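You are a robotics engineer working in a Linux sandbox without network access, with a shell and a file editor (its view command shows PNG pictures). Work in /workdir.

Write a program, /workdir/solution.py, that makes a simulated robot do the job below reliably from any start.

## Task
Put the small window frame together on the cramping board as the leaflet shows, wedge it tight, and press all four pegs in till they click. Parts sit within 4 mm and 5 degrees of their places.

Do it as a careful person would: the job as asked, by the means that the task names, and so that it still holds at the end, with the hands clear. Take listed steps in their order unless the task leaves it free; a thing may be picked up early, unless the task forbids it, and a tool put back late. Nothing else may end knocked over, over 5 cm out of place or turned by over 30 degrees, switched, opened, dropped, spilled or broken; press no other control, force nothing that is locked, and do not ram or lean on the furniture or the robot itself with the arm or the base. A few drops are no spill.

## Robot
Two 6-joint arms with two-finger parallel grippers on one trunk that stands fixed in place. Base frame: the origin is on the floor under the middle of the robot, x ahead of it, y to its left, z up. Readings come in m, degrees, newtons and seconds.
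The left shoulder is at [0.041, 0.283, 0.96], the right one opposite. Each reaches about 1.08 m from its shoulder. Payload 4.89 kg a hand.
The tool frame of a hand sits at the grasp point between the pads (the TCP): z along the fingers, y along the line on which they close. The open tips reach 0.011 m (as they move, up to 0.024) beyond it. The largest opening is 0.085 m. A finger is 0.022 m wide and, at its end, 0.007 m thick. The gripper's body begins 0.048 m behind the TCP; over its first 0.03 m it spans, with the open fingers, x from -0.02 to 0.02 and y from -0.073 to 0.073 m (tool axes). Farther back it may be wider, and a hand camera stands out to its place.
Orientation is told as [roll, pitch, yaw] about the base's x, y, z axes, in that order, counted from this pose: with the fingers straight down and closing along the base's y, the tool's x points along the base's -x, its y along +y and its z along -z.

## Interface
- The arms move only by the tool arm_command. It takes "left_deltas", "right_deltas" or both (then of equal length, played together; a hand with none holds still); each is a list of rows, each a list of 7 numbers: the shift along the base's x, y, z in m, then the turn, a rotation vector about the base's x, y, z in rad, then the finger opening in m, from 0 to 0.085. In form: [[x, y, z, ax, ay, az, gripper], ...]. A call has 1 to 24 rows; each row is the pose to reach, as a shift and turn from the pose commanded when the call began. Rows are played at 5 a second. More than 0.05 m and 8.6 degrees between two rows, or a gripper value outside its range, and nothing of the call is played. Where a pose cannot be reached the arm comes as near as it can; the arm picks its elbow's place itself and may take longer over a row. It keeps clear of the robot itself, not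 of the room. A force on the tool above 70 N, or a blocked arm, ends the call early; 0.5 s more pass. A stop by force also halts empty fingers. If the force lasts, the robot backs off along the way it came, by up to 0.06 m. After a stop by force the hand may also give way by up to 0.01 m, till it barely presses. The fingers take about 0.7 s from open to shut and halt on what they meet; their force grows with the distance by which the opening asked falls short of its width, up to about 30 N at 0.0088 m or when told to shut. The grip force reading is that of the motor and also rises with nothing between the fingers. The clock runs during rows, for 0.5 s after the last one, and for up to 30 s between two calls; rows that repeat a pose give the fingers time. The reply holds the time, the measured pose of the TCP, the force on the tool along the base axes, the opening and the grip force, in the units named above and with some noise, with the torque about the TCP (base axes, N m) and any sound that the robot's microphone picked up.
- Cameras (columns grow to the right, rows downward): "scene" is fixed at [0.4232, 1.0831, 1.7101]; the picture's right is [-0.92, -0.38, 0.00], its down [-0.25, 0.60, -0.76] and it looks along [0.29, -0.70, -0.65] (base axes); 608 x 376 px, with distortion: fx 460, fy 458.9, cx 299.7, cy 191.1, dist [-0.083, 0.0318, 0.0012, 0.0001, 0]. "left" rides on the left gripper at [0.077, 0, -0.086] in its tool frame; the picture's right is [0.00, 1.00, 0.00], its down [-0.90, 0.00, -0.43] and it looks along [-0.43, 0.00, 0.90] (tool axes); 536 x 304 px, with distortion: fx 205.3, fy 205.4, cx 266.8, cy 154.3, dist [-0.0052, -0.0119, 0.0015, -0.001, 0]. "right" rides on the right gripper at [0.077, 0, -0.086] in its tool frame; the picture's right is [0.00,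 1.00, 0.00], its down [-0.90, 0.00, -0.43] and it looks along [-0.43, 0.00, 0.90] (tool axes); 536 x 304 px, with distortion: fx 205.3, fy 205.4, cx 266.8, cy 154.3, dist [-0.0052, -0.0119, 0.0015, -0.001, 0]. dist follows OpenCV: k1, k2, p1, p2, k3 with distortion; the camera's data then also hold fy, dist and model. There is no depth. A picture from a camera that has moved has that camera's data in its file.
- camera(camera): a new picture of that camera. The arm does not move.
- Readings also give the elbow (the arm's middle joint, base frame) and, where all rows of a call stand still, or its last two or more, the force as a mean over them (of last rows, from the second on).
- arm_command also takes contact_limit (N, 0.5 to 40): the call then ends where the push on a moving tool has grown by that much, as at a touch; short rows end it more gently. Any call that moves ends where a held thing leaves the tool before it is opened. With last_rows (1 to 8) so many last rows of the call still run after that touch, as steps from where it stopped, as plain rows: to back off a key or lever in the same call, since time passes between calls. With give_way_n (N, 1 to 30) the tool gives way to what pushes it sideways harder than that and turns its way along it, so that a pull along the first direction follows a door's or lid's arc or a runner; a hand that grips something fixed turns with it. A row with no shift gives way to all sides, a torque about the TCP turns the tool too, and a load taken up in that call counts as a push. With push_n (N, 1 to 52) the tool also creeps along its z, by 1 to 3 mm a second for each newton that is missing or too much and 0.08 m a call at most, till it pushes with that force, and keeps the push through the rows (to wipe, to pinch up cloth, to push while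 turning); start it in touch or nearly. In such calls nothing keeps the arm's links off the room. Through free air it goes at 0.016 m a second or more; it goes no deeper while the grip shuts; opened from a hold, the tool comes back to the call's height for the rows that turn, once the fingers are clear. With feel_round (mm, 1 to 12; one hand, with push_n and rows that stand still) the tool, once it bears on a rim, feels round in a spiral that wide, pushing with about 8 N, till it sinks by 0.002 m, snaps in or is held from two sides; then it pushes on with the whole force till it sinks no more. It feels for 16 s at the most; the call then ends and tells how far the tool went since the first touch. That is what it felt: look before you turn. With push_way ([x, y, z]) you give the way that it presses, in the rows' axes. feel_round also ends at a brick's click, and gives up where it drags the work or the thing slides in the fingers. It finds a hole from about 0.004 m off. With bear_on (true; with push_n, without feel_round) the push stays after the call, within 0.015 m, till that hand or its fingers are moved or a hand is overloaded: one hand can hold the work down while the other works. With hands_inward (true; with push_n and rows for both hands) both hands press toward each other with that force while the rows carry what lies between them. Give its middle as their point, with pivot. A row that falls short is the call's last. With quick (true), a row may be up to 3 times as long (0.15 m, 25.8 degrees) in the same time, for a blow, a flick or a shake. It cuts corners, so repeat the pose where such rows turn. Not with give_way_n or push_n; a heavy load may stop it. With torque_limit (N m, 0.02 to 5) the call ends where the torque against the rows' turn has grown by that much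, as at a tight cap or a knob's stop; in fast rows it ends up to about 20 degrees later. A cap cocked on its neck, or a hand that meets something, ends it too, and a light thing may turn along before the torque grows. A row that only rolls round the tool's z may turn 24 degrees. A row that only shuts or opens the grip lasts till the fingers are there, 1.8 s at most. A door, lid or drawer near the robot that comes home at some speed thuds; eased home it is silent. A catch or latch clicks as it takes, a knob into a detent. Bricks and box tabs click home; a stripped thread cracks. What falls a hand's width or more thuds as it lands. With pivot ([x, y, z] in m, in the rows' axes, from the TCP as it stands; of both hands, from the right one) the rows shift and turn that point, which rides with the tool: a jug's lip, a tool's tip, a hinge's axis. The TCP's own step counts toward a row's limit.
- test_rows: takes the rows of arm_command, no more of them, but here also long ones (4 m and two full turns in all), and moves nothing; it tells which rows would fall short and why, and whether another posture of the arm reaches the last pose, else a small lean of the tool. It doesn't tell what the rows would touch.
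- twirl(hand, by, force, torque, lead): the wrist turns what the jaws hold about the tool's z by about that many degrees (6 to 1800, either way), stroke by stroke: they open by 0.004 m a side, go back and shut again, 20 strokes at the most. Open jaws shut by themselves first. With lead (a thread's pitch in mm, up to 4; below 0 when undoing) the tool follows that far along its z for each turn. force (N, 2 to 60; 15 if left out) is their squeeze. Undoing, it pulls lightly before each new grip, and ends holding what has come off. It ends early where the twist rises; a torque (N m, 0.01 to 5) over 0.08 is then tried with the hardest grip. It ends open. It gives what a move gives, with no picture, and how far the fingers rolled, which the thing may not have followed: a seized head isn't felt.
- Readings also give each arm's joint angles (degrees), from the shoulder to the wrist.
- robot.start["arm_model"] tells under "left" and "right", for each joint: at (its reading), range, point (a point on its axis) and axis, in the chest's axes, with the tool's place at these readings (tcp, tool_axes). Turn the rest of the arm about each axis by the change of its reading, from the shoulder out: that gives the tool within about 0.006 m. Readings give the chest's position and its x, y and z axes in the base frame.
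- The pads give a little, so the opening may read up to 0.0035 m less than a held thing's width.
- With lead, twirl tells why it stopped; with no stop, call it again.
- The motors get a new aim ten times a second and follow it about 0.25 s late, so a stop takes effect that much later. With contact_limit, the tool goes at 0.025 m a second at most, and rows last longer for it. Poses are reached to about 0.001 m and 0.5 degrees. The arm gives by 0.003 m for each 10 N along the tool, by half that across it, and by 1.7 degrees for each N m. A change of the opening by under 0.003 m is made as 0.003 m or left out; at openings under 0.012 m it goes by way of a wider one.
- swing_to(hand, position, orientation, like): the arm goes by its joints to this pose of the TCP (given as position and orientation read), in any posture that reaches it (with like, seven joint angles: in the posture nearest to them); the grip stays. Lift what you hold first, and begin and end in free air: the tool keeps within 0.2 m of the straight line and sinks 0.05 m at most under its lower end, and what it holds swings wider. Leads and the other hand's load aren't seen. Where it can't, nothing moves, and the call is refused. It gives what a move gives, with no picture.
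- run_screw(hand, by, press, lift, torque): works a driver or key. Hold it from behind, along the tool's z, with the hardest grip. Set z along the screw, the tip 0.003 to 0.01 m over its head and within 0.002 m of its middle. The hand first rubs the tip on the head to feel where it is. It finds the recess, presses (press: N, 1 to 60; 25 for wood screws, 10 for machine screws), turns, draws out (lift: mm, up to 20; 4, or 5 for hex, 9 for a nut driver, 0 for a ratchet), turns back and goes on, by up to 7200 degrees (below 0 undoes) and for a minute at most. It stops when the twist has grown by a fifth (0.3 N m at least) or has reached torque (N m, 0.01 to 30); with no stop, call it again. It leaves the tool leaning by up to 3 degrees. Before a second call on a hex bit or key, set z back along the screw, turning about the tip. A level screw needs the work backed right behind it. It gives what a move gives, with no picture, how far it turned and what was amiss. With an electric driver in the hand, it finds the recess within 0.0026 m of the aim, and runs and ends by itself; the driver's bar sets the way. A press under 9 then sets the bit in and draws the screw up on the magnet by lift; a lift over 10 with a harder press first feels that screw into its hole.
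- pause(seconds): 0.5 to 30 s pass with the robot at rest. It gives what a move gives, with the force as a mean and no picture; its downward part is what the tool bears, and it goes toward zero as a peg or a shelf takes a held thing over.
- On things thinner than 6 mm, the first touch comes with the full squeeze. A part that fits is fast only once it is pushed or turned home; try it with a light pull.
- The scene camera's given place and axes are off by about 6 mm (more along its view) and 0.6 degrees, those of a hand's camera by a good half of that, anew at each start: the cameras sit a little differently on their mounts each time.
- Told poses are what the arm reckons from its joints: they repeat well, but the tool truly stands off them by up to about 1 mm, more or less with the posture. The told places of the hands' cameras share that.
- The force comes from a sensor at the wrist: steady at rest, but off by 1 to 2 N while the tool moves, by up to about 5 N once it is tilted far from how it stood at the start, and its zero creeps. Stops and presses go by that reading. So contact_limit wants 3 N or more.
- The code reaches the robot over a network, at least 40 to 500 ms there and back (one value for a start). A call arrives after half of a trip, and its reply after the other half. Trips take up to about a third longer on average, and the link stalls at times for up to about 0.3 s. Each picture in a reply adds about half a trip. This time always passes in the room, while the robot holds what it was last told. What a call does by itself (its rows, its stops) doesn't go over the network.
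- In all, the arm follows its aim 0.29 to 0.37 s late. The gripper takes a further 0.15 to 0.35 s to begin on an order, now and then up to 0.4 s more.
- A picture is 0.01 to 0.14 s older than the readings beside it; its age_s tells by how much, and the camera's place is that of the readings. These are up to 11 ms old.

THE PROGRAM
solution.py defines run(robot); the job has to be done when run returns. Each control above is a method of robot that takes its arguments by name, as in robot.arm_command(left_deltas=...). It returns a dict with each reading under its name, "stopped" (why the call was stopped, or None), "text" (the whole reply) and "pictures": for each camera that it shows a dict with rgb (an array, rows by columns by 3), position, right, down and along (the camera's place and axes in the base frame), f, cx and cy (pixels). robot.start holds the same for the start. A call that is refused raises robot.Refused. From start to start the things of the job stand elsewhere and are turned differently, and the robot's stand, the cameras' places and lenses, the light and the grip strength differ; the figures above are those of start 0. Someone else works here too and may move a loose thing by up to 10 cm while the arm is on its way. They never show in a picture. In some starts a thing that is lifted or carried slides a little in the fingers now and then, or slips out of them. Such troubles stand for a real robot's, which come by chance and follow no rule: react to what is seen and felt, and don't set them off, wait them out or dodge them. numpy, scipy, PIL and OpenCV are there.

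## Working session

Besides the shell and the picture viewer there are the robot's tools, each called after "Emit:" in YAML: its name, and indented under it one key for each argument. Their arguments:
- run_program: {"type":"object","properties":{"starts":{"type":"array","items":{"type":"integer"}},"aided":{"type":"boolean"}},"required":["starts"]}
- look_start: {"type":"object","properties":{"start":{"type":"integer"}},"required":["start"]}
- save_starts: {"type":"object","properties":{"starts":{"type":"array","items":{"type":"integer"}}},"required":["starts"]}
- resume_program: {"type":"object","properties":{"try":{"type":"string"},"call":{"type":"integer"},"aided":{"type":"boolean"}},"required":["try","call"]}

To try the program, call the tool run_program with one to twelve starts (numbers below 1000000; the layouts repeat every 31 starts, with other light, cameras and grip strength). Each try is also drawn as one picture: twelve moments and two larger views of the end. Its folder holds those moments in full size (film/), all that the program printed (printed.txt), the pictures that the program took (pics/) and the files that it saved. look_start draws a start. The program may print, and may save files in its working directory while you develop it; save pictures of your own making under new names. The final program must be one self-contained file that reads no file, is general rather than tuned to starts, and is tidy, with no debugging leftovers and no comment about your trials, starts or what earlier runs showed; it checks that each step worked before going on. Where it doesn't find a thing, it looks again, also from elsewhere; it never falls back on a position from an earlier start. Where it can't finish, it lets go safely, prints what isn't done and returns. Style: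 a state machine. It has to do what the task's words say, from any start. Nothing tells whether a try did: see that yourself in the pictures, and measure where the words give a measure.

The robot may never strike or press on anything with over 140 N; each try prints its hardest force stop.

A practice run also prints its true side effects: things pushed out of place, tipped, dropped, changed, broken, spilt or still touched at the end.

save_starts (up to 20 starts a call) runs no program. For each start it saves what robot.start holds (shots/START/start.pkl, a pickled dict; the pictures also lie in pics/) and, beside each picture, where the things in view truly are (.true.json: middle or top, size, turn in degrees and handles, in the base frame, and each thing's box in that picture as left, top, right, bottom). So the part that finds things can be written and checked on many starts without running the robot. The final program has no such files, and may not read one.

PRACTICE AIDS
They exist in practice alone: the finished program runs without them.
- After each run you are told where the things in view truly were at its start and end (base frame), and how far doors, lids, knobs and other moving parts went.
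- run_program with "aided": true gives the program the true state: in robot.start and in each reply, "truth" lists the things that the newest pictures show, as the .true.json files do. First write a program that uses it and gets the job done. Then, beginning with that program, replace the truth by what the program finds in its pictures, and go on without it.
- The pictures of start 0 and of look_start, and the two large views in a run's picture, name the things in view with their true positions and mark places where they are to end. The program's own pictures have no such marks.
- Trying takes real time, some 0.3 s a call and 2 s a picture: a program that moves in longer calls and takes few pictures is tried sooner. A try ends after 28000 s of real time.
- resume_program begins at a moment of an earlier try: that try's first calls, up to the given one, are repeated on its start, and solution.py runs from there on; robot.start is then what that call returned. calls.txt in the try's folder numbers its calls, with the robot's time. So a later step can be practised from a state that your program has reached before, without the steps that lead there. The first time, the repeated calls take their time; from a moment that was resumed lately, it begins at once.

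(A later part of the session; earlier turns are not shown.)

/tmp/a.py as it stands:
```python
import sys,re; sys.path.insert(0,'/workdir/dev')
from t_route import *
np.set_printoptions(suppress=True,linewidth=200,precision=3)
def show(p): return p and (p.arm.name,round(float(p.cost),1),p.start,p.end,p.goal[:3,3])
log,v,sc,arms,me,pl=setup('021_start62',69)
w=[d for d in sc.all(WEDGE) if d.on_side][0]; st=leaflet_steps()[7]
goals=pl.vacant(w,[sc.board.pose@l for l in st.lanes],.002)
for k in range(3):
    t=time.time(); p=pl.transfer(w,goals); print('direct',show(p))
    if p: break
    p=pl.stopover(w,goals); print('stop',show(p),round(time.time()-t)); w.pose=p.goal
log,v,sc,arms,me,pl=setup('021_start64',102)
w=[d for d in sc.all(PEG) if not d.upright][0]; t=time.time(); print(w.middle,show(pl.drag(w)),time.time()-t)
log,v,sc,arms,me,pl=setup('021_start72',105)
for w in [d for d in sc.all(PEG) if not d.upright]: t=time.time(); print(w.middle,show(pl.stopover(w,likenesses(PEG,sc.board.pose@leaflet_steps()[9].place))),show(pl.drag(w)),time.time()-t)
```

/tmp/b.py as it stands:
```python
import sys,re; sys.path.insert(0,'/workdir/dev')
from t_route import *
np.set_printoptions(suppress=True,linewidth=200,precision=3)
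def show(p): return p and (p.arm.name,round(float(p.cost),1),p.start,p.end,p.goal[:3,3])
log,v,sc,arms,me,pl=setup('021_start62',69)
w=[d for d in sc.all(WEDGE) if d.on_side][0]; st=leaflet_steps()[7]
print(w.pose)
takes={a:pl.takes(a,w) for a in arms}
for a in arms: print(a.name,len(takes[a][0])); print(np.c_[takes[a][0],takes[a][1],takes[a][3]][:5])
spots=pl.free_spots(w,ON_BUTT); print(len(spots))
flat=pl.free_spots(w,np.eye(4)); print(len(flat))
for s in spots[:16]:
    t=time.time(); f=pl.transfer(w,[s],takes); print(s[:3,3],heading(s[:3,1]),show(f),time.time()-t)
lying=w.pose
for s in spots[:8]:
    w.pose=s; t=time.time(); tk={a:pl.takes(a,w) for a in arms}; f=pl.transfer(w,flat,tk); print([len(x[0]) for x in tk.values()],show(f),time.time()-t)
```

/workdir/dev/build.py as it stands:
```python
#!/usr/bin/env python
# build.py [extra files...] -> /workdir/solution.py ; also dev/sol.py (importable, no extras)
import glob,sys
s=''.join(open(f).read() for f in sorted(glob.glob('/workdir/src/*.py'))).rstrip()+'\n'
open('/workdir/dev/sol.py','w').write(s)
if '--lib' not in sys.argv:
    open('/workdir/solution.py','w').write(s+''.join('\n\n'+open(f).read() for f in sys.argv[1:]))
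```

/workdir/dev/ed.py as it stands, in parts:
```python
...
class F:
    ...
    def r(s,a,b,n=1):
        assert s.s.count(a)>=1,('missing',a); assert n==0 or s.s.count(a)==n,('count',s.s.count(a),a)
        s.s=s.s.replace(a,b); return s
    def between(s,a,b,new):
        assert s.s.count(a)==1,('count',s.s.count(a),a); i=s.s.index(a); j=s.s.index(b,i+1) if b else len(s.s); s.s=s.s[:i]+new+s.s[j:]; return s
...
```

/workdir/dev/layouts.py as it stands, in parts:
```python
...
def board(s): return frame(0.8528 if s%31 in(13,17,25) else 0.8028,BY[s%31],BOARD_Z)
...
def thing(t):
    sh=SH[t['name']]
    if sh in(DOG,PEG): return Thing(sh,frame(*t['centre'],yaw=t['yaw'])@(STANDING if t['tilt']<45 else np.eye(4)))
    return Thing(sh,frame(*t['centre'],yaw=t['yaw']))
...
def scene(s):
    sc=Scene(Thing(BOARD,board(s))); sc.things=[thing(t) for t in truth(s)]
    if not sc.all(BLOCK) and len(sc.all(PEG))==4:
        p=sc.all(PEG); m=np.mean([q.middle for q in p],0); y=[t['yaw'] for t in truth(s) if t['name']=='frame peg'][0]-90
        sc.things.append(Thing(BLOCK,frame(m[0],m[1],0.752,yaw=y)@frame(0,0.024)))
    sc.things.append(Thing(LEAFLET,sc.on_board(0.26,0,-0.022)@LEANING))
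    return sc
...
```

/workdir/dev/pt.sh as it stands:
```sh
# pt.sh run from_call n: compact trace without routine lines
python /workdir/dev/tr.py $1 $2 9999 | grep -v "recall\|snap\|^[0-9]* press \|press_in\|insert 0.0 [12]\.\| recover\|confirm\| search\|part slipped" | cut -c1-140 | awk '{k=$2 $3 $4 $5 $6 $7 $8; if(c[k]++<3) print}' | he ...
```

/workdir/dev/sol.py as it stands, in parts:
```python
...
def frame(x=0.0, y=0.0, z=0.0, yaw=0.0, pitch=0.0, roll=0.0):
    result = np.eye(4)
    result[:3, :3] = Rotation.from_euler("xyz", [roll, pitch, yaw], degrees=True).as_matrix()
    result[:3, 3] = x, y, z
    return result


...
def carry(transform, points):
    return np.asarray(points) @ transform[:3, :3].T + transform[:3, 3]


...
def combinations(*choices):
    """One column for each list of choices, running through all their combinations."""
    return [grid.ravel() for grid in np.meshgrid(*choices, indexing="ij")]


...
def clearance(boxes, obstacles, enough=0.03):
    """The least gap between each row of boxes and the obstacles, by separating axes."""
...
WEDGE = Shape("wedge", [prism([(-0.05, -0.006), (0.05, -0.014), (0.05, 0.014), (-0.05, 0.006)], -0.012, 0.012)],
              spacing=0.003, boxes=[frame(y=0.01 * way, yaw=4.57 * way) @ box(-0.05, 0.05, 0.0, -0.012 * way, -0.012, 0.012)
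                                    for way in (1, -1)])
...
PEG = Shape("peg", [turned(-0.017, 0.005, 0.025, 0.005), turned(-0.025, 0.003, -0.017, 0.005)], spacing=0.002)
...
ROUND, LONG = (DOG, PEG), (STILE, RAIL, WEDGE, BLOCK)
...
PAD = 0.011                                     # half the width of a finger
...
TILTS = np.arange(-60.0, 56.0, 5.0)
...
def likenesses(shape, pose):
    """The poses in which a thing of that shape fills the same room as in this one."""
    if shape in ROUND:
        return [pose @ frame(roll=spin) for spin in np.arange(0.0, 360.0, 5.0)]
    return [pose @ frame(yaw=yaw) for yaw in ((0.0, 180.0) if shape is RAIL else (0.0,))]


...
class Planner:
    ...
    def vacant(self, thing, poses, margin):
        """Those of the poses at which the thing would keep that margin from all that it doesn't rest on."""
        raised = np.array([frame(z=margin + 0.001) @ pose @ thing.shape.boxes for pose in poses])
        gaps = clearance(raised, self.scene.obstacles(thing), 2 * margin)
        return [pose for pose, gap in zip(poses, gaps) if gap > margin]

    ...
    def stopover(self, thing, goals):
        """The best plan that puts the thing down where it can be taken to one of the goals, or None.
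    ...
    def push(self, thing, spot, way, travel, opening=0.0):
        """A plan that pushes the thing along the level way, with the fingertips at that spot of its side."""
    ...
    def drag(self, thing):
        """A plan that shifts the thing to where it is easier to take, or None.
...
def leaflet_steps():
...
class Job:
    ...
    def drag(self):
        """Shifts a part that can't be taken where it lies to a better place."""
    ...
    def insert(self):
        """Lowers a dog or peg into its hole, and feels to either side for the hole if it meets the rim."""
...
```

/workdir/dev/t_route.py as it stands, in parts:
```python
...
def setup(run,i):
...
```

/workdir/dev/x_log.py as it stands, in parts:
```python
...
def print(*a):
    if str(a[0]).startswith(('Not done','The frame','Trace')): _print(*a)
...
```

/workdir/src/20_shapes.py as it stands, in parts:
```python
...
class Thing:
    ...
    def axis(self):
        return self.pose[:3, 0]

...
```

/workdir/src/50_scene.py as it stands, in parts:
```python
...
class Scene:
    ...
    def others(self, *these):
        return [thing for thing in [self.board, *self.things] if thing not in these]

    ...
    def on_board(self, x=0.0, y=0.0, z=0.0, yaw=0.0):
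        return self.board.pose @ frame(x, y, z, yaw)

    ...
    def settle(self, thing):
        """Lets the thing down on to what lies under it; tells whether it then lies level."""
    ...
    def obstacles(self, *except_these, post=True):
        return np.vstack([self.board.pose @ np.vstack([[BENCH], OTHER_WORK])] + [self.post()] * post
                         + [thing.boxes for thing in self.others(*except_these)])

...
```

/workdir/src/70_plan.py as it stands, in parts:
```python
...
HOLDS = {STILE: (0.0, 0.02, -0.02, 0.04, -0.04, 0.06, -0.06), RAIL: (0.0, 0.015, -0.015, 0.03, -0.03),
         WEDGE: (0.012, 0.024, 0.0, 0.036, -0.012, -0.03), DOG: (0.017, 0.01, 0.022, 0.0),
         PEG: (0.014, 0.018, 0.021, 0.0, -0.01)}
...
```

```bash
cd /workdir/dev && export OMP_NUM_THREADS=1 && python - <<'E'
from ed import F
F(70).between('''    for (rank, along), way in itertools.product(enumerate(HOLDS[shape]), ways):''','''    if shape in ROUND and abs(thing.axis[2]) < 0.1:''','''    asides = (0.006, -0.006) if thing.upright and shape not in ROUND else (0.0,)
    for (rank, along), way, aside in itertools.product(enumerate(HOLDS[shape]), ways, asides):
        point = thing.middle + along * thing.axis + aside * np.cross(way, thing.axis)
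        sizes = 0.02 + 0.16 * (along + PAD) if shape is WEDGE else across, deep
        is_by_top = abs(way @ thing.pose[:3, 2]) > 0.7
        rows.append((*point, *way, *sizes[::-1 if is_by_top else 1], 0.3 * rank))
''').w()
E
cat ed.py; sed -n 24,46p ../src/70_plan.py; cd .. && python dev/build.py --lib; cd dev; python /tmp/b.py | tail -8; sh pt.sh 021_start62 230 30
```

```text
import glob
class F:
    def __init__(s,n): s.p=glob.glob(f'/workdir/src/{n}*.py')[0] if str(n).isdigit() else n; s.s=open(s.p).read()
    def r(s,a,b,n=1):
        assert s.s.count(a)>=1,('missing',a); assert n==0 or s.s.count(a)==n,('count',s.s.count(a),a)
        s.s=s.s.replace(a,b); return s
    def between(s,a,b,new):
        assert s.s.count(a)==1,('count',s.s.count(a),a); i=s.s.index(a); j=s.s.index(b,i+1) if b else len(s.s); s.s=s.s[:i]+new+s.s[j:]; return s
    def w(s): open(s.p,'w').write(s.s)


def holds(thing):
    """Rows of: the point between the pads, the way they close, the thing's width and depth there, and a cost."""
    shape, rows = thing.shape, []
    length, across, deep = shape.size
    if shape in ROUND:
        ways = [frame(yaw=heading(thing.axis) + turn)[:3, 1] for turn in np.arange(0.0, 360.0, 15.0)]
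        ways = [way for way in ways if abs(way @ thing.axis) < 0.1]
    else:
        ways = [sign * way for way in thing.pose[:3, 1:3].T for sign in (1.0, -1.0) if abs(way[2]) < 0.7]
    asides = (0.006, -0.006) if thing.upright and shape not in ROUND else (0.0,)
    for (rank, along), way, aside in itertools.product(enumerate(HOLDS[shape]), ways, asides):
        point = thing.middle + along * thing.axis + aside * np.cross(way, thing.axis)
        sizes = 0.02 + 0.16 * (along + PAD) if shape is WEDGE else across, deep
        is_by_top = abs(way @ thing.pose[:3, 2]) > 0.7
        rows.append((*point, *way, *sizes[::-1 if is_by_top else 1], 0.3 * rank))
    if shape in ROUND and abs(thing.axis[2]) < 0.1:
        rows += [(*thing.middle + aside * ways[0], *np.cross(way, UP), length, deep, 1.0 + 150.0 * abs(aside))
                 for aside in (0.0, 0.004, -0.004, 0.007, -0.007) for way in ways]
    return np.array(rows)


[592, 305] ('left', 3.9, array([  0.72 ,   0.289,   0.789,   0.032, -45.   ,  -0.   ]), array([ 0.804,  0.289,  0.769,  0.032, 45.   , -0.   ]), array([0.803, 0.289, 0.752])) 0.769660234451294
[830, 82] ('left', 3.9, array([  0.716,   0.302,   0.788,  45.032, -50.   ,  -0.   ]), array([ 0.805,  0.289,  0.77 ,  0.032, 40.   , -0.   ]), array([0.803, 0.289, 0.752])) 0.755523681640625
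[578, 307] ('left', 3.9, array([  0.703,   0.307,   0.788,  90.032, -50.   ,   0.   ]), array([ 0.805,  0.289,  0.77 ,  0.032, 40.   , -0.   ]), array([0.803, 0.289, 0.752])) 0.7709543704986572
[830, 90] ('left', 3.9, array([  0.69 ,   0.302,   0.788, -44.968,  50.   ,  -0.   ]), array([  0.701,   0.289,   0.77 ,   0.032, -40.   ,  -0.   ]), array([0.703, 0.289, 0.752])) 0.7161529064178467
[592, 305] ('left', 3.9, array([ 0.685,  0.289,  0.788,  0.032, 50.   , -0.   ]), array([  0.701,   0.289,   0.77 ,   0.032, -40.   ,  -0.   ]), array([0.703, 0.289, 0.752])) 0.7630929946899414
[830, 82] ('left', 3.9, array([ 0.69 ,  0.276,  0.788, 45.032, 50.   , -0.   ]), array([  0.701,   0.289,   0.77 ,   0.032, -40.   ,  -0.   ]), array([0.703, 0.289, 0.752])) 0.7487564086914062
[578, 307] ('left', 3.9, array([  0.703,   0.271,   0.789, -89.968, -45.   ,  -0.   ]), array([ 0.804,  0.289,  0.769,  0.032, 45.   , -0.   ]), array([0.803, 0.289, 0.752])) 0.7878744602203369
[830, 90] ('left', 3.9, array([  0.715,   0.276,   0.789, -44.968, -45.   ,  -0.   ]), array([ 0.804,  0.289,  0.769,  0.032, 45.   , -0.   ]), array([0.803, 0.289, 0.752])) 0.7138850688934326
234 drive_wedge left wedge [-23.4,-70.7,-0] 15.6 pic 56
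236 push left [0.676,-0.031,0.793,332.195,5,0] [0.716,0.046,0.793,332.195,5,0]
241 drive False [-0.4,0.3,0.5] [-0.8,-0.7,-0.1]
242 wedge left True (0.96,0.66) 2.8
244 wedge left True (0.96,0.66) 0.3
248 bring right wedge pic 60
250 plan left transfer 0.2 [0.74,0.516,0.769,-31.578,0,-0] [0.704,-0.145,0.791,-107.952,0,0]
255 grip 23.7 1.0 0.48 [-0,-0.5,-0]
255 put_down right wedge pic 62
257 ! [] stopped in row 19 (left hand): the held thing left the tool; the commanded pose is now the
257 TROUBLE the wedge slipped from the fingers
265 found wedge [0.746,0.322,0.749] [0.59,-0.8,0.07] 0.89 pic 64
271 bring right wedge pic 68
271 drag right wedge [19.1,389.1,-25] 41.4 pic 68
271 TROUBLE there is no way to get at the wedge
275 bring right wedge pic 70
275 drag right wedge [19.2,389,-25] 41.5 pic 70
275 TROUBLE there is no way to get at the wedge
279 bring right wedge pic 72
279 drag right wedge [19.3,388.8,-25] 41.4 pic 72
279 TROUBLE there is no way to get at the wedge
283 bring right wedge pic 74
283 drag right wedge [19.3,388.9,-25] 41.4 pic 74
287 bring right wedge pic 76
287 drag right wedge [19.3,388.9,-25] 41.5 pic 76
291 bring right wedge pic 78
291 drag right wedge [19.3,388.9,-25] 41.4 pic 78
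295 bring right wedge pic 80
295 drag right wedge [19.3,388.9,-25] 41.4 pic 80
299 bring right wedge pic 82
```

```bash
cd /workdir/dev && export OMP_NUM_THREADS=1 && time python /tmp/a.py; cat mk_resume.py x_state.py; ls ../runs | tail -3
```

```text
direct None
stop ('left', 10.2, array([  0.754,   0.309,   0.771, -52.729,  35.   ,   7.238]), array([  0.718,   0.304,   0.774,  45.032, -59.015,  -0.   ]), array([0.703, 0.289, 0.79 ])) 26
direct None
stop ('left', 4.0, array([  0.715,   0.276,   0.789, -44.968, -45.   ,  -0.   ]), array([ 0.704,  0.289,  0.769,  0.032, 45.   , -0.   ]), array([0.703, 0.289, 0.752])) 3
direct ('left', 0.1, array([ 0.715,  0.289,  0.769,  0.032,  0.   , -0.   ]), array([   0.704,   -0.146,    0.791, -107.968,    0.   ,    0.   ]), array([ 0.708, -0.134,  0.774]))
[ 0.92  -0.287  0.745] None 4.230873346328735
[ 0.892 -0.244  0.745] ('right', 10.3, array([ 0.892, -0.244,  0.766, 84.442,  0.   ,  0.   ]), array([ 0.703, -0.3  ,  0.766,  0.118, -0.   , -0.   ]), array([ 0.703, -0.3  ,  0.745])) ('right', 6.2, array([ 0.853, -0.234,  0.768, 45.118, 45.   ,  0.   ]), array([ 0.876, -0.257,  0.768, 45.118, 45.   ,  0.   ]), array([ 0.902, -0.254,  0.745])) 24.660147666931152
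[ 0.91  -0.214  0.749] None None 4.470825672149658
# mk_resume.py run pic [clicked pegs] -> dev/x_state.py (extra after x_log); resume at the printed call
from ds import *
run,i=sys.argv[1],int(sys.argv[2]); clicked=int(sys.argv[3]) if len(sys.argv)>3 else 0
log=pickle.load(open(f'/workdir/runs/{run}/log.pkl','rb')); e=log[i]
cal={}
for x in log[:i+1]: cal[x['hand']]=(x['mount'].tolist(),float(x['grey']),(inv(x['tool'])@camera_frame(x['picture'])).tolist())
things=[(n,p.tolist()) for n,p,_ in (log[i+1]['things'] if i+1<len(log) else e['after'])]
open('/workdir/dev/x_state.py','w').write(f'''_CAL={cal!r}
_THINGS={things!r}
_SURV={e['surveyed'].tolist()!r}
_ai=Arm.__init__
def _arm_init(self,robot,name):
    pics=robot.start.setdefault('pictures',{{}}); pics.setdefault(name,next(iter(pics.values())))
    _ai(self,robot,name); m,self.grey,l=_CAL[name]; self.mount,self.lens,self.calibrated=np.array(m),np.array(l),True
Arm.__init__=_arm_init
def _restore(self):
    by={{s.name:s for s in (LEAFLET,STILE,RAIL,BLOCK,WEDGE,DOG,PEG,BOARD)}}; ts=[Thing(by[n],np.array(p)) for n,p in _THINGS]
    self.scene=Scene(ts[0]); self.scene.things=ts[1:]; self.scene.surveyed=np.array(_SURV); self.planner=Planner(self.scene,self.arms)
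    self.arm=next(a for a in self.arms if a.name=={e['hand']!r}); self.scene.last_loss=self.arm.pose[:3]
    for s in self.steps[8:8+{clicked}]: s.clicked=True
    return getattr(self,'experiment',self.choose)
Job.find_board=_restore
''')
print('call',e['n'],[n for n,_ in things])
_CAL={'left': ([[0.9999964427229233, -0.0025293933671008584, -0.0008465876763051218, 0.004691135607986844], [0.0025349927476114877, 0.9999744776427932, 0.006679661278273233, 0.0012794779382938194], [0.0008296705784603223, -0.006681783610486935, 0.999977332450348, -0.0020384615718476782], [0.0, 0.0, 0.0, 1.0]], 0.03968314826488495, [[0.0015545350735864595, -0.9023210033947273, -0.4310619331992071, 0.07664986520578299], [0.9999965531104166, 0.002314790157793978, -0.0012391585092866207, -0.00046648146615690944], [0.0021159366698337016, -0.4310585210609554, 0.9023214916163482, -0.08526635068405969], [0.0, 0.0, 0.0, 1.0]]), 'right': ([[0.9999802990685308, 0.003659272241631342, -0.005100117790147779, 0.0005870861954148012], [-0.003668345271069427, 0.9999917037800675, -0.0017707665034855519, 0.001195122195706955], [0.005093595761736311, 0.0017894406107133603, 0.9999854264860648, -0.003254436696695215], [0.0, 0.0, 0.0, 1.0]], 0.021075181663036346, [[-0.00028808269754714645, -0.902226755843881, -0.4312618671384995, 0.07655019171665556], [0.9999995448703861, 0.00013233516588567168, -0.0009448525939404223, -0.00011562611323778782], [0.0009095424013094826, -0.4312619430541366, 0.9022263070902946, -0.0862340697099776], [0.0, 0.0, 0.0, 1.0]])}
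_THINGS=[('board', [[0.9999997152514185, 0.000754650303978065, -1.0611332760362979e-08, 0.8046530987248668], [-0.0007546503039784965, 0.9999997152514177, -4.0677596199161936e-08, 0.020356496545356626], [1.0580632378463695e-08, 4.0685592461767516e-08, 0.9999999999999988, 0.7620000122973104], [0.0, 0.0, 0.0, 1.0]]), ('leaflet', [[0.500103450305244, -0.002907466401102102, -0.8659607875833157, 1.0138951774950744], [0.00013730868532144369, 0.999994617300615, -0.003278187932412864, 0.09870855933834258], [0.865965657597988, 0.0015205291584657152, 0.5001011576190986, 0.7461512506455065], [0.0, 0.0, 0.0, 1.0]]), ('stile', [[0.0009031566778671343, -0.9999995921539239, -1.1148407691924311e-08, 0.9096305808072432], [0.9999995921539232, 0.0009031566778675872, -4.076605483046874e-08, 0.020549608427556272], [4.07761069630481e-08, -1.1111585010438979e-08, 0.9999999999999988, 0.7770000117086853], [0.0, 0.0, 0.0, 1.0]]), ('stile', [[-0.00025388142424064106, 0.9999999677721099, -7.71389975152718e-09, 0.7597347063093697], [-0.9999999677721106, -0.00025388142424069034, -6.196532712247678e-09, 0.021102463228132536], [-6.19849092840193e-09, 7.71232631837388e-09, 1.0000000000000004, 0.7769999952389621], [0.0, 0.0, 0.0, 1.0]]), ('rail', [[0.999999850085469, -0.0005475664708056282, -1.3774253978435176e-08, 0.8340053209546463], [0.0005475664708050368, 0.9999998500854671, -4.301825109142086e-08, -0.07400236226049872], [1.3797807265402238e-08, 4.301070232272099e-08, 0.9999999999999988, 0.7770000027438312], [0.0, 0.0, 0.0, 1.0]]), ('rail', [[0.9999999490887747, -0.00031909629681949644, -1.6426915059325686e-08, 0.8348433761758517], [0.00031909629681881225, 0.9999999490887741, -4.164197089685772e-08, 0.11591345428693736], [1.644020202171621e-08, 4.1636727009050626e-08, 0.9999999999999987, 0.7770000132461325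], [0.0, 0.0, 0.0, 1.0]]), ('peg block', [[0.2454152755538788, 0.9694180432222286, -9.224141696814e-09, 0.8829327540535451], [-0.9694180432222275, 0.2454152755538787, -5.4300182180477844e-09, -0.28093259659209485], [-3.000212359329465e-09, 1.0274658811374718e-08, 0.9999999999999998, 0.7519999845666826], [0.0, 0.0, 0.0, 1.0]]), ('peg', [[0.00275106686457083, 0.9694143134028897, -0.24541458921732787, 0.8543361922390094], [0.0012587358357349263, 0.2454119665172897, 0.9694180637239086, -0.26540310530505984], [0.9999954235971291, -0.0029758460510872758, -0.0005450918066997039, 0.7724335898130754], [0.0, 0.0, 0.0, 1.0]]), ('peg', [[-0.0010913687703619328, 0.969417858361308, -0.24541357909533723, 0.865038267551819], [0.002930640926351611, 0.24541577195865225, 0.96941348774282, -0.3081275087199686], [0.999995110117028, 0.0003387685273109296, -0.0031088547597197137, 0.7723906960904703], [0.0, 0.0, 0.0, 1.0]]), ('peg', [[-0.0009502365424524984, 0.969417972003598, -0.24541371723468186, 0.8758021178208748], [0.001451737759945377, 0.24541490673018757, 0.9694170495777799, -0.3508819106751638], [0.9999984947528617, 0.0005648991452671468, -0.0016405428875648897, 0.7724892489632809], [0.0, 0.0, 0.0, 1.0]]), ('wedge', [[-0.08952446477277197, 0.9959846234792724, -1.2866531258833042e-08, 0.7291822699375001], [-0.9959846234792715, -0.08952446477277232, -3.7819696482054047e-08, 0.1087867881418555], [-3.8819705485208386e-08, 9.429079205888078e-09, 0.9999999999999984, 0.7743970822768593], [0.0, 0.0, 0.0, 1.0]]), ('wedge', [[-0.09008052132681457, 0.9959344856352189, -1.2122843554898857e-08, 0.7292027553246385], [-0.9959344856352179, -0.09008052132681499, -4.106690878619838e-08, -0.06162247325136031], [-4.199198274601061e-08, 8.374229407544803e-09, 0.9999999999999984, 0.7740970832211476], [0.0, 0.0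, 0.0, 1.0]]), ('dog', [[0.0015457038969521816, 0.0007590659398742206, -0.9999985173080819, 0.7071710321310841], [0.007831380085966904, 0.9999690369285568, 0.0007711485749543926, 0.10565206629923216], [0.999968139635164, -0.007832560441800383, 0.0015397115033265211, 0.770321110069428], [0.0, 0.0, 0.0, 1.0]]), ('dog', [[-0.002857682394113502, 0.0007701617785166677, -0.9999956202414928, 0.7070029734798429], [0.0058464019553388, 0.9999826258018213, 0.0007534445375417007, -0.06431494857604614], [0.9999788263935941, -0.005844223244320228, -0.002862135419501103, 0.770558277949277], [0.0, 0.0, 0.0, 1.0]]), ('peg', [[0.47146961408959004, -0.8818823067678665, 2.95880736174829e-10, 0.8716358865212662], [0.8818823067678663, 0.47146961408959004, 1.514170877382583e-10, -0.12507797637438903], [-2.730308271195691e-10, 1.8954343022356198e-10, 1.0, 0.7670000223629307], [0.0, 0.0, 0.0, 1.0]])]
_SURV=[[0.9999992881240016, -0.0011932105804887889, -5.963065465821856e-09, 0.804091535904693], [0.001193210580488569, 0.9999992881240011, -3.673985801375363e-08, 0.019910204764609873], [6.006899608165881e-09, 3.6732716666724644e-08, 0.999999999999999, 0.7620000326237191], [0.0, 0.0, 0.0, 1.0]]
_ai=Arm.__init__
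def _arm_init(self,robot,name):
    pics=robot.start.setdefault('pictures',{}); pics.setdefault(name,next(iter(pics.values())))
    _ai(self,robot,name); m,self.grey,l=_CAL[name]; self.mount,self.lens,self.calibrated=np.array(m),np.array(l),True
Arm.__init__=_arm_init
def _restore(self):
    by={s.name:s for s in (LEAFLET,STILE,RAIL,BLOCK,WEDGE,DOG,PEG,BOARD)}; ts=[Thing(by[n],np.array(p)) for n,p in _THINGS]
    self.scene=Scene(ts[0]); self.scene.things=ts[1:]; self.scene.surveyed=np.array(_SURV); self.planner=Planner(self.scene,self.arms)
    self.arm=next(a for a in self.arms if a.name=='right'); self.scene.last_loss=self.arm.pose[:3]
    for s in self.steps[8:8+0]: s.clicked=True
    return getattr(self,'experiment',self.choose)
Job.find_board=_restore
021_start72
022_start65
023_start65
real	1m5.193s
user	1m4.679s
sys	0m0.422s
```

```bash
cd /workdir/dev && export OMP_NUM_THREADS=1 && cat > /tmp/c.py <<'E'
import sys,re; sys.path.insert(0,'/workdir/dev')
from t_route import *
np.set_printoptions(suppress=True,linewidth=200,precision=3)
def plot(sc,c,name,R=.16):
    im=np.full((640,640,3),255,np.uint8)
    for t in sc.others():
        for cs in t.shape.corners:
            p=carry(t.pose,cs); q=np.c_[-(p[:,1]-c[1]),-(p[:,0]-c[0])]*320/R+320
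            cv2.polylines(im,[cv2.convexHull(q.astype(np.int32))],True,(0,0,255) if t.shape is PEG else (0,0,0),1)
    return im
ims=[]
for run,i in (('021_start64',102),('021_start72',105)):
    log,v,sc,arms,me,pl=setup(run,i)
    w=[d for d in sc.all(PEG) if not d.upright][-1]; print(carry(inv(sc.board.pose),w.middle),w.axis)
    ims.append(plot(sc,w.middle,run))
cv2.imwrite('/workdir/v/gap.png',np.hstack(ims))
E
python /tmp/c.py
```

```text
[ 0.116 -0.206 -0.017] [ 0.85   0.527 -0.   ]
[ 0.107 -0.185 -0.013] [-0.976  0.022  0.218]
```

View /workdir/v/gap.png

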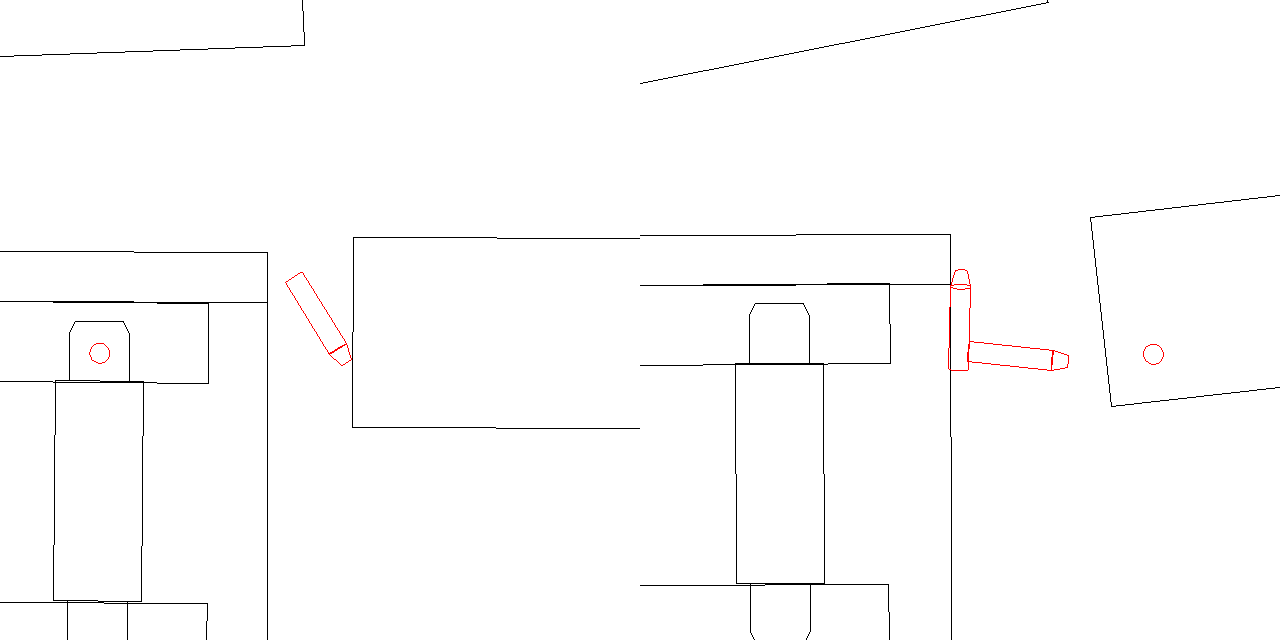

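```bash
cd /workdir/dev && export OMP_NUM_THREADS=1 && python - <<'E'
from ed import F
f=F(70)
f.r('''        raised = np.array([frame(z=margin + 0.001) @ pose @ thing.shape.boxes for pose in poses])
        gaps = clearance(raised, self.scene.obstacles(thing), 2 * margin)''','''        raised = np.array([frame(z=abs(margin) + 0.001) @ pose @ thing.shape.boxes for pose in poses])
        gaps = clearance(raised, self.scene.obstacles(thing), margin + 0.001)''')
f.r('''        turns, tilts, asides = combinations([0.0, 180.0] if opening else [0.0, 90.0, 180.0, 270.0], TILTS, [0.0, 0.003, -0.003])
''','''        asides = [0.0, 0.003, -0.003] + [0.008, -0.008] * (thing.shape in ROUND)
        turns, tilts, asides = combinations([0.0, 180.0] if opening else [0.0, 90.0, 180.0, 270.0], TILTS, asides)
''')
f.r("len(self.vacant(thing, swept, 0.0003)) < len(swept)","len(self.vacant(thing, swept, -0.001)) < len(swept)")
f.r("for aside in (0.0, 0.004, -0.004, 0.007, -0.007) for way in ways]","for aside in (0.0, 0.004, -0.004, 0.0075, -0.0075) for way in ways]")
f.w()
E
cd .. && python dev/build.py --lib; cd dev; sed -i '5,10d' /tmp/a.py; cat >> /tmp/a.py <<'E'
sc.things=[t for t in sc.things if t.shape is not PEG or t.upright or t is w]; sc.settle(w); w.pose=frame(0,-.001,0)@w.pose
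print(w.middle,w.axis,show(pl.stopover(w,likenesses(PEG,sc.board.pose@leaflet_steps()[9].place))),show(pl.drag(w)))
E
time python /tmp/a.py
```

```text
  File "/tmp/a.py", line 5
    p=pl.stopover(w,goals); print('stop',show(p),round(time.time()-t)); w.pose=p.goal
IndentationError: unexpected indent

real	0m0.034s
user	0m0.026s
sys	0m0.005s
```

```bash
cd /workdir/dev && export OMP_NUM_THREADS=1 && sed -i '5d' /tmp/a.py; time python /tmp/a.py
```

```text
[ 0.92  -0.287  0.745] None 6.826643943786621
[ 0.892 -0.244  0.745] ('right', 10.3, array([ 0.892, -0.244,  0.766, 84.442,  0.   ,  0.   ]), array([ 0.703, -0.3  ,  0.766,  0.118, -0.   , -0.   ]), array([ 0.703, -0.3  ,  0.745])) ('right', 3.4, array([ 0.92 , -0.235,  0.769, 22.618, 15.   ,  0.   ]), array([ 0.891, -0.247,  0.769, 22.618, 15.   ,  0.   ]), array([ 0.878, -0.249,  0.745])) 32.02842307090759
[ 0.91  -0.214  0.749] None None 7.478448152542114
[ 0.91  -0.215  0.745] [-1.     0.023 -0.001] ('right', 12.1, array([  0.91 ,  -0.223,   0.763, -91.298,   0.   ,   0.   ]), array([ 0.707, -0.295,  0.764, 45.116,  3.358, -0.036]), array([ 0.703, -0.3  ,  0.745])) None
real	1m12.728s
user	1m11.979s
sys	0m0.116s
```

```bash
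cd /workdir/dev && export OMP_NUM_THREADS=1 && cat > /tmp/c.py <<'E'
import sys,re; sys.path.insert(0,'/workdir/dev')
from t_route import *
np.set_printoptions(suppress=True,linewidth=200,precision=3)
log,v,sc,arms,me,pl=setup('021_start64',102)
thing=[d for d in sc.all(PEG) if not d.upright][0]
print(clearance(frame(z=.002)@thing.boxes,sc.obstacles(thing)))
for yaw in (157.5,180,202.5,0):
    way=sc.on_board(yaw=yaw)[:3,0]; behind = -((thing.corners - thing.middle) @ way).min()
    for d in (.015,.06):
        swept = [frame(*(share * d * way)) @ thing.pose for share in (0.25, 0.5, 0.75, 1.0)]
        p=pl.push(thing, thing.middle - behind * way, way, d + behind / 2)
        print(yaw,d,len(pl.vacant(thing,swept,-.001)),p and (p.cost,p.start))
E
time python /tmp/c.py
```

```text
-0.0010222134124877325
157.5 0.015 4 None
157.5 0.06 1 None
180 0.015 0 (np.float64(2.0648646470877394), array([  0.959,  -0.29 ,   0.769, 449.96 ,  15.   ,   0.   ]))
180 0.06 2 (np.float64(2.092768103639928), array([  0.959,  -0.288,   0.769, 449.96 ,  10.   ,   0.   ]))
202.5 0.015 0 None
202.5 0.06 0 None
0 0.015 3 (np.float64(0.9855884245088653), array([  0.883,  -0.283,   0.769, 269.96 ,  10.   ,   0.   ]))
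0 0.06 4 (np.float64(2.799890756409315), array([ 0.883, -0.285,  0.769, 89.96 , 15.   ,  0.   ]))
real	0m5.185s
user	0m5.019s
sys	0m0.102s
```

```bash
cd /workdir/dev && export OMP_NUM_THREADS=1 && python - <<'E'
from ed import F
F(70).r("swept, -0.001))","swept, -0.002))").w()
E
cd .. && python dev/build.py --lib; cd dev; sed -i '7,$d' /tmp/a.py; time python /tmp/a.py; cd ..; python dev/build.py dev/x_log.py; wc solution.py
```

```text
[ 0.92  -0.287  0.745] ('right', 5.2, array([ 0.871, -0.287,  0.77 , -0.04 , 20.   ,  0.   ]), array([ 0.98 , -0.287,  0.77 , -0.04 , 20.   ,  0.   ]), array([ 1.01 , -0.287,  0.745])) 10.954334020614624
  1976  12087 104583 solution.py
real	0m12.337s
user	0m12.169s
sys	0m0.099s
```

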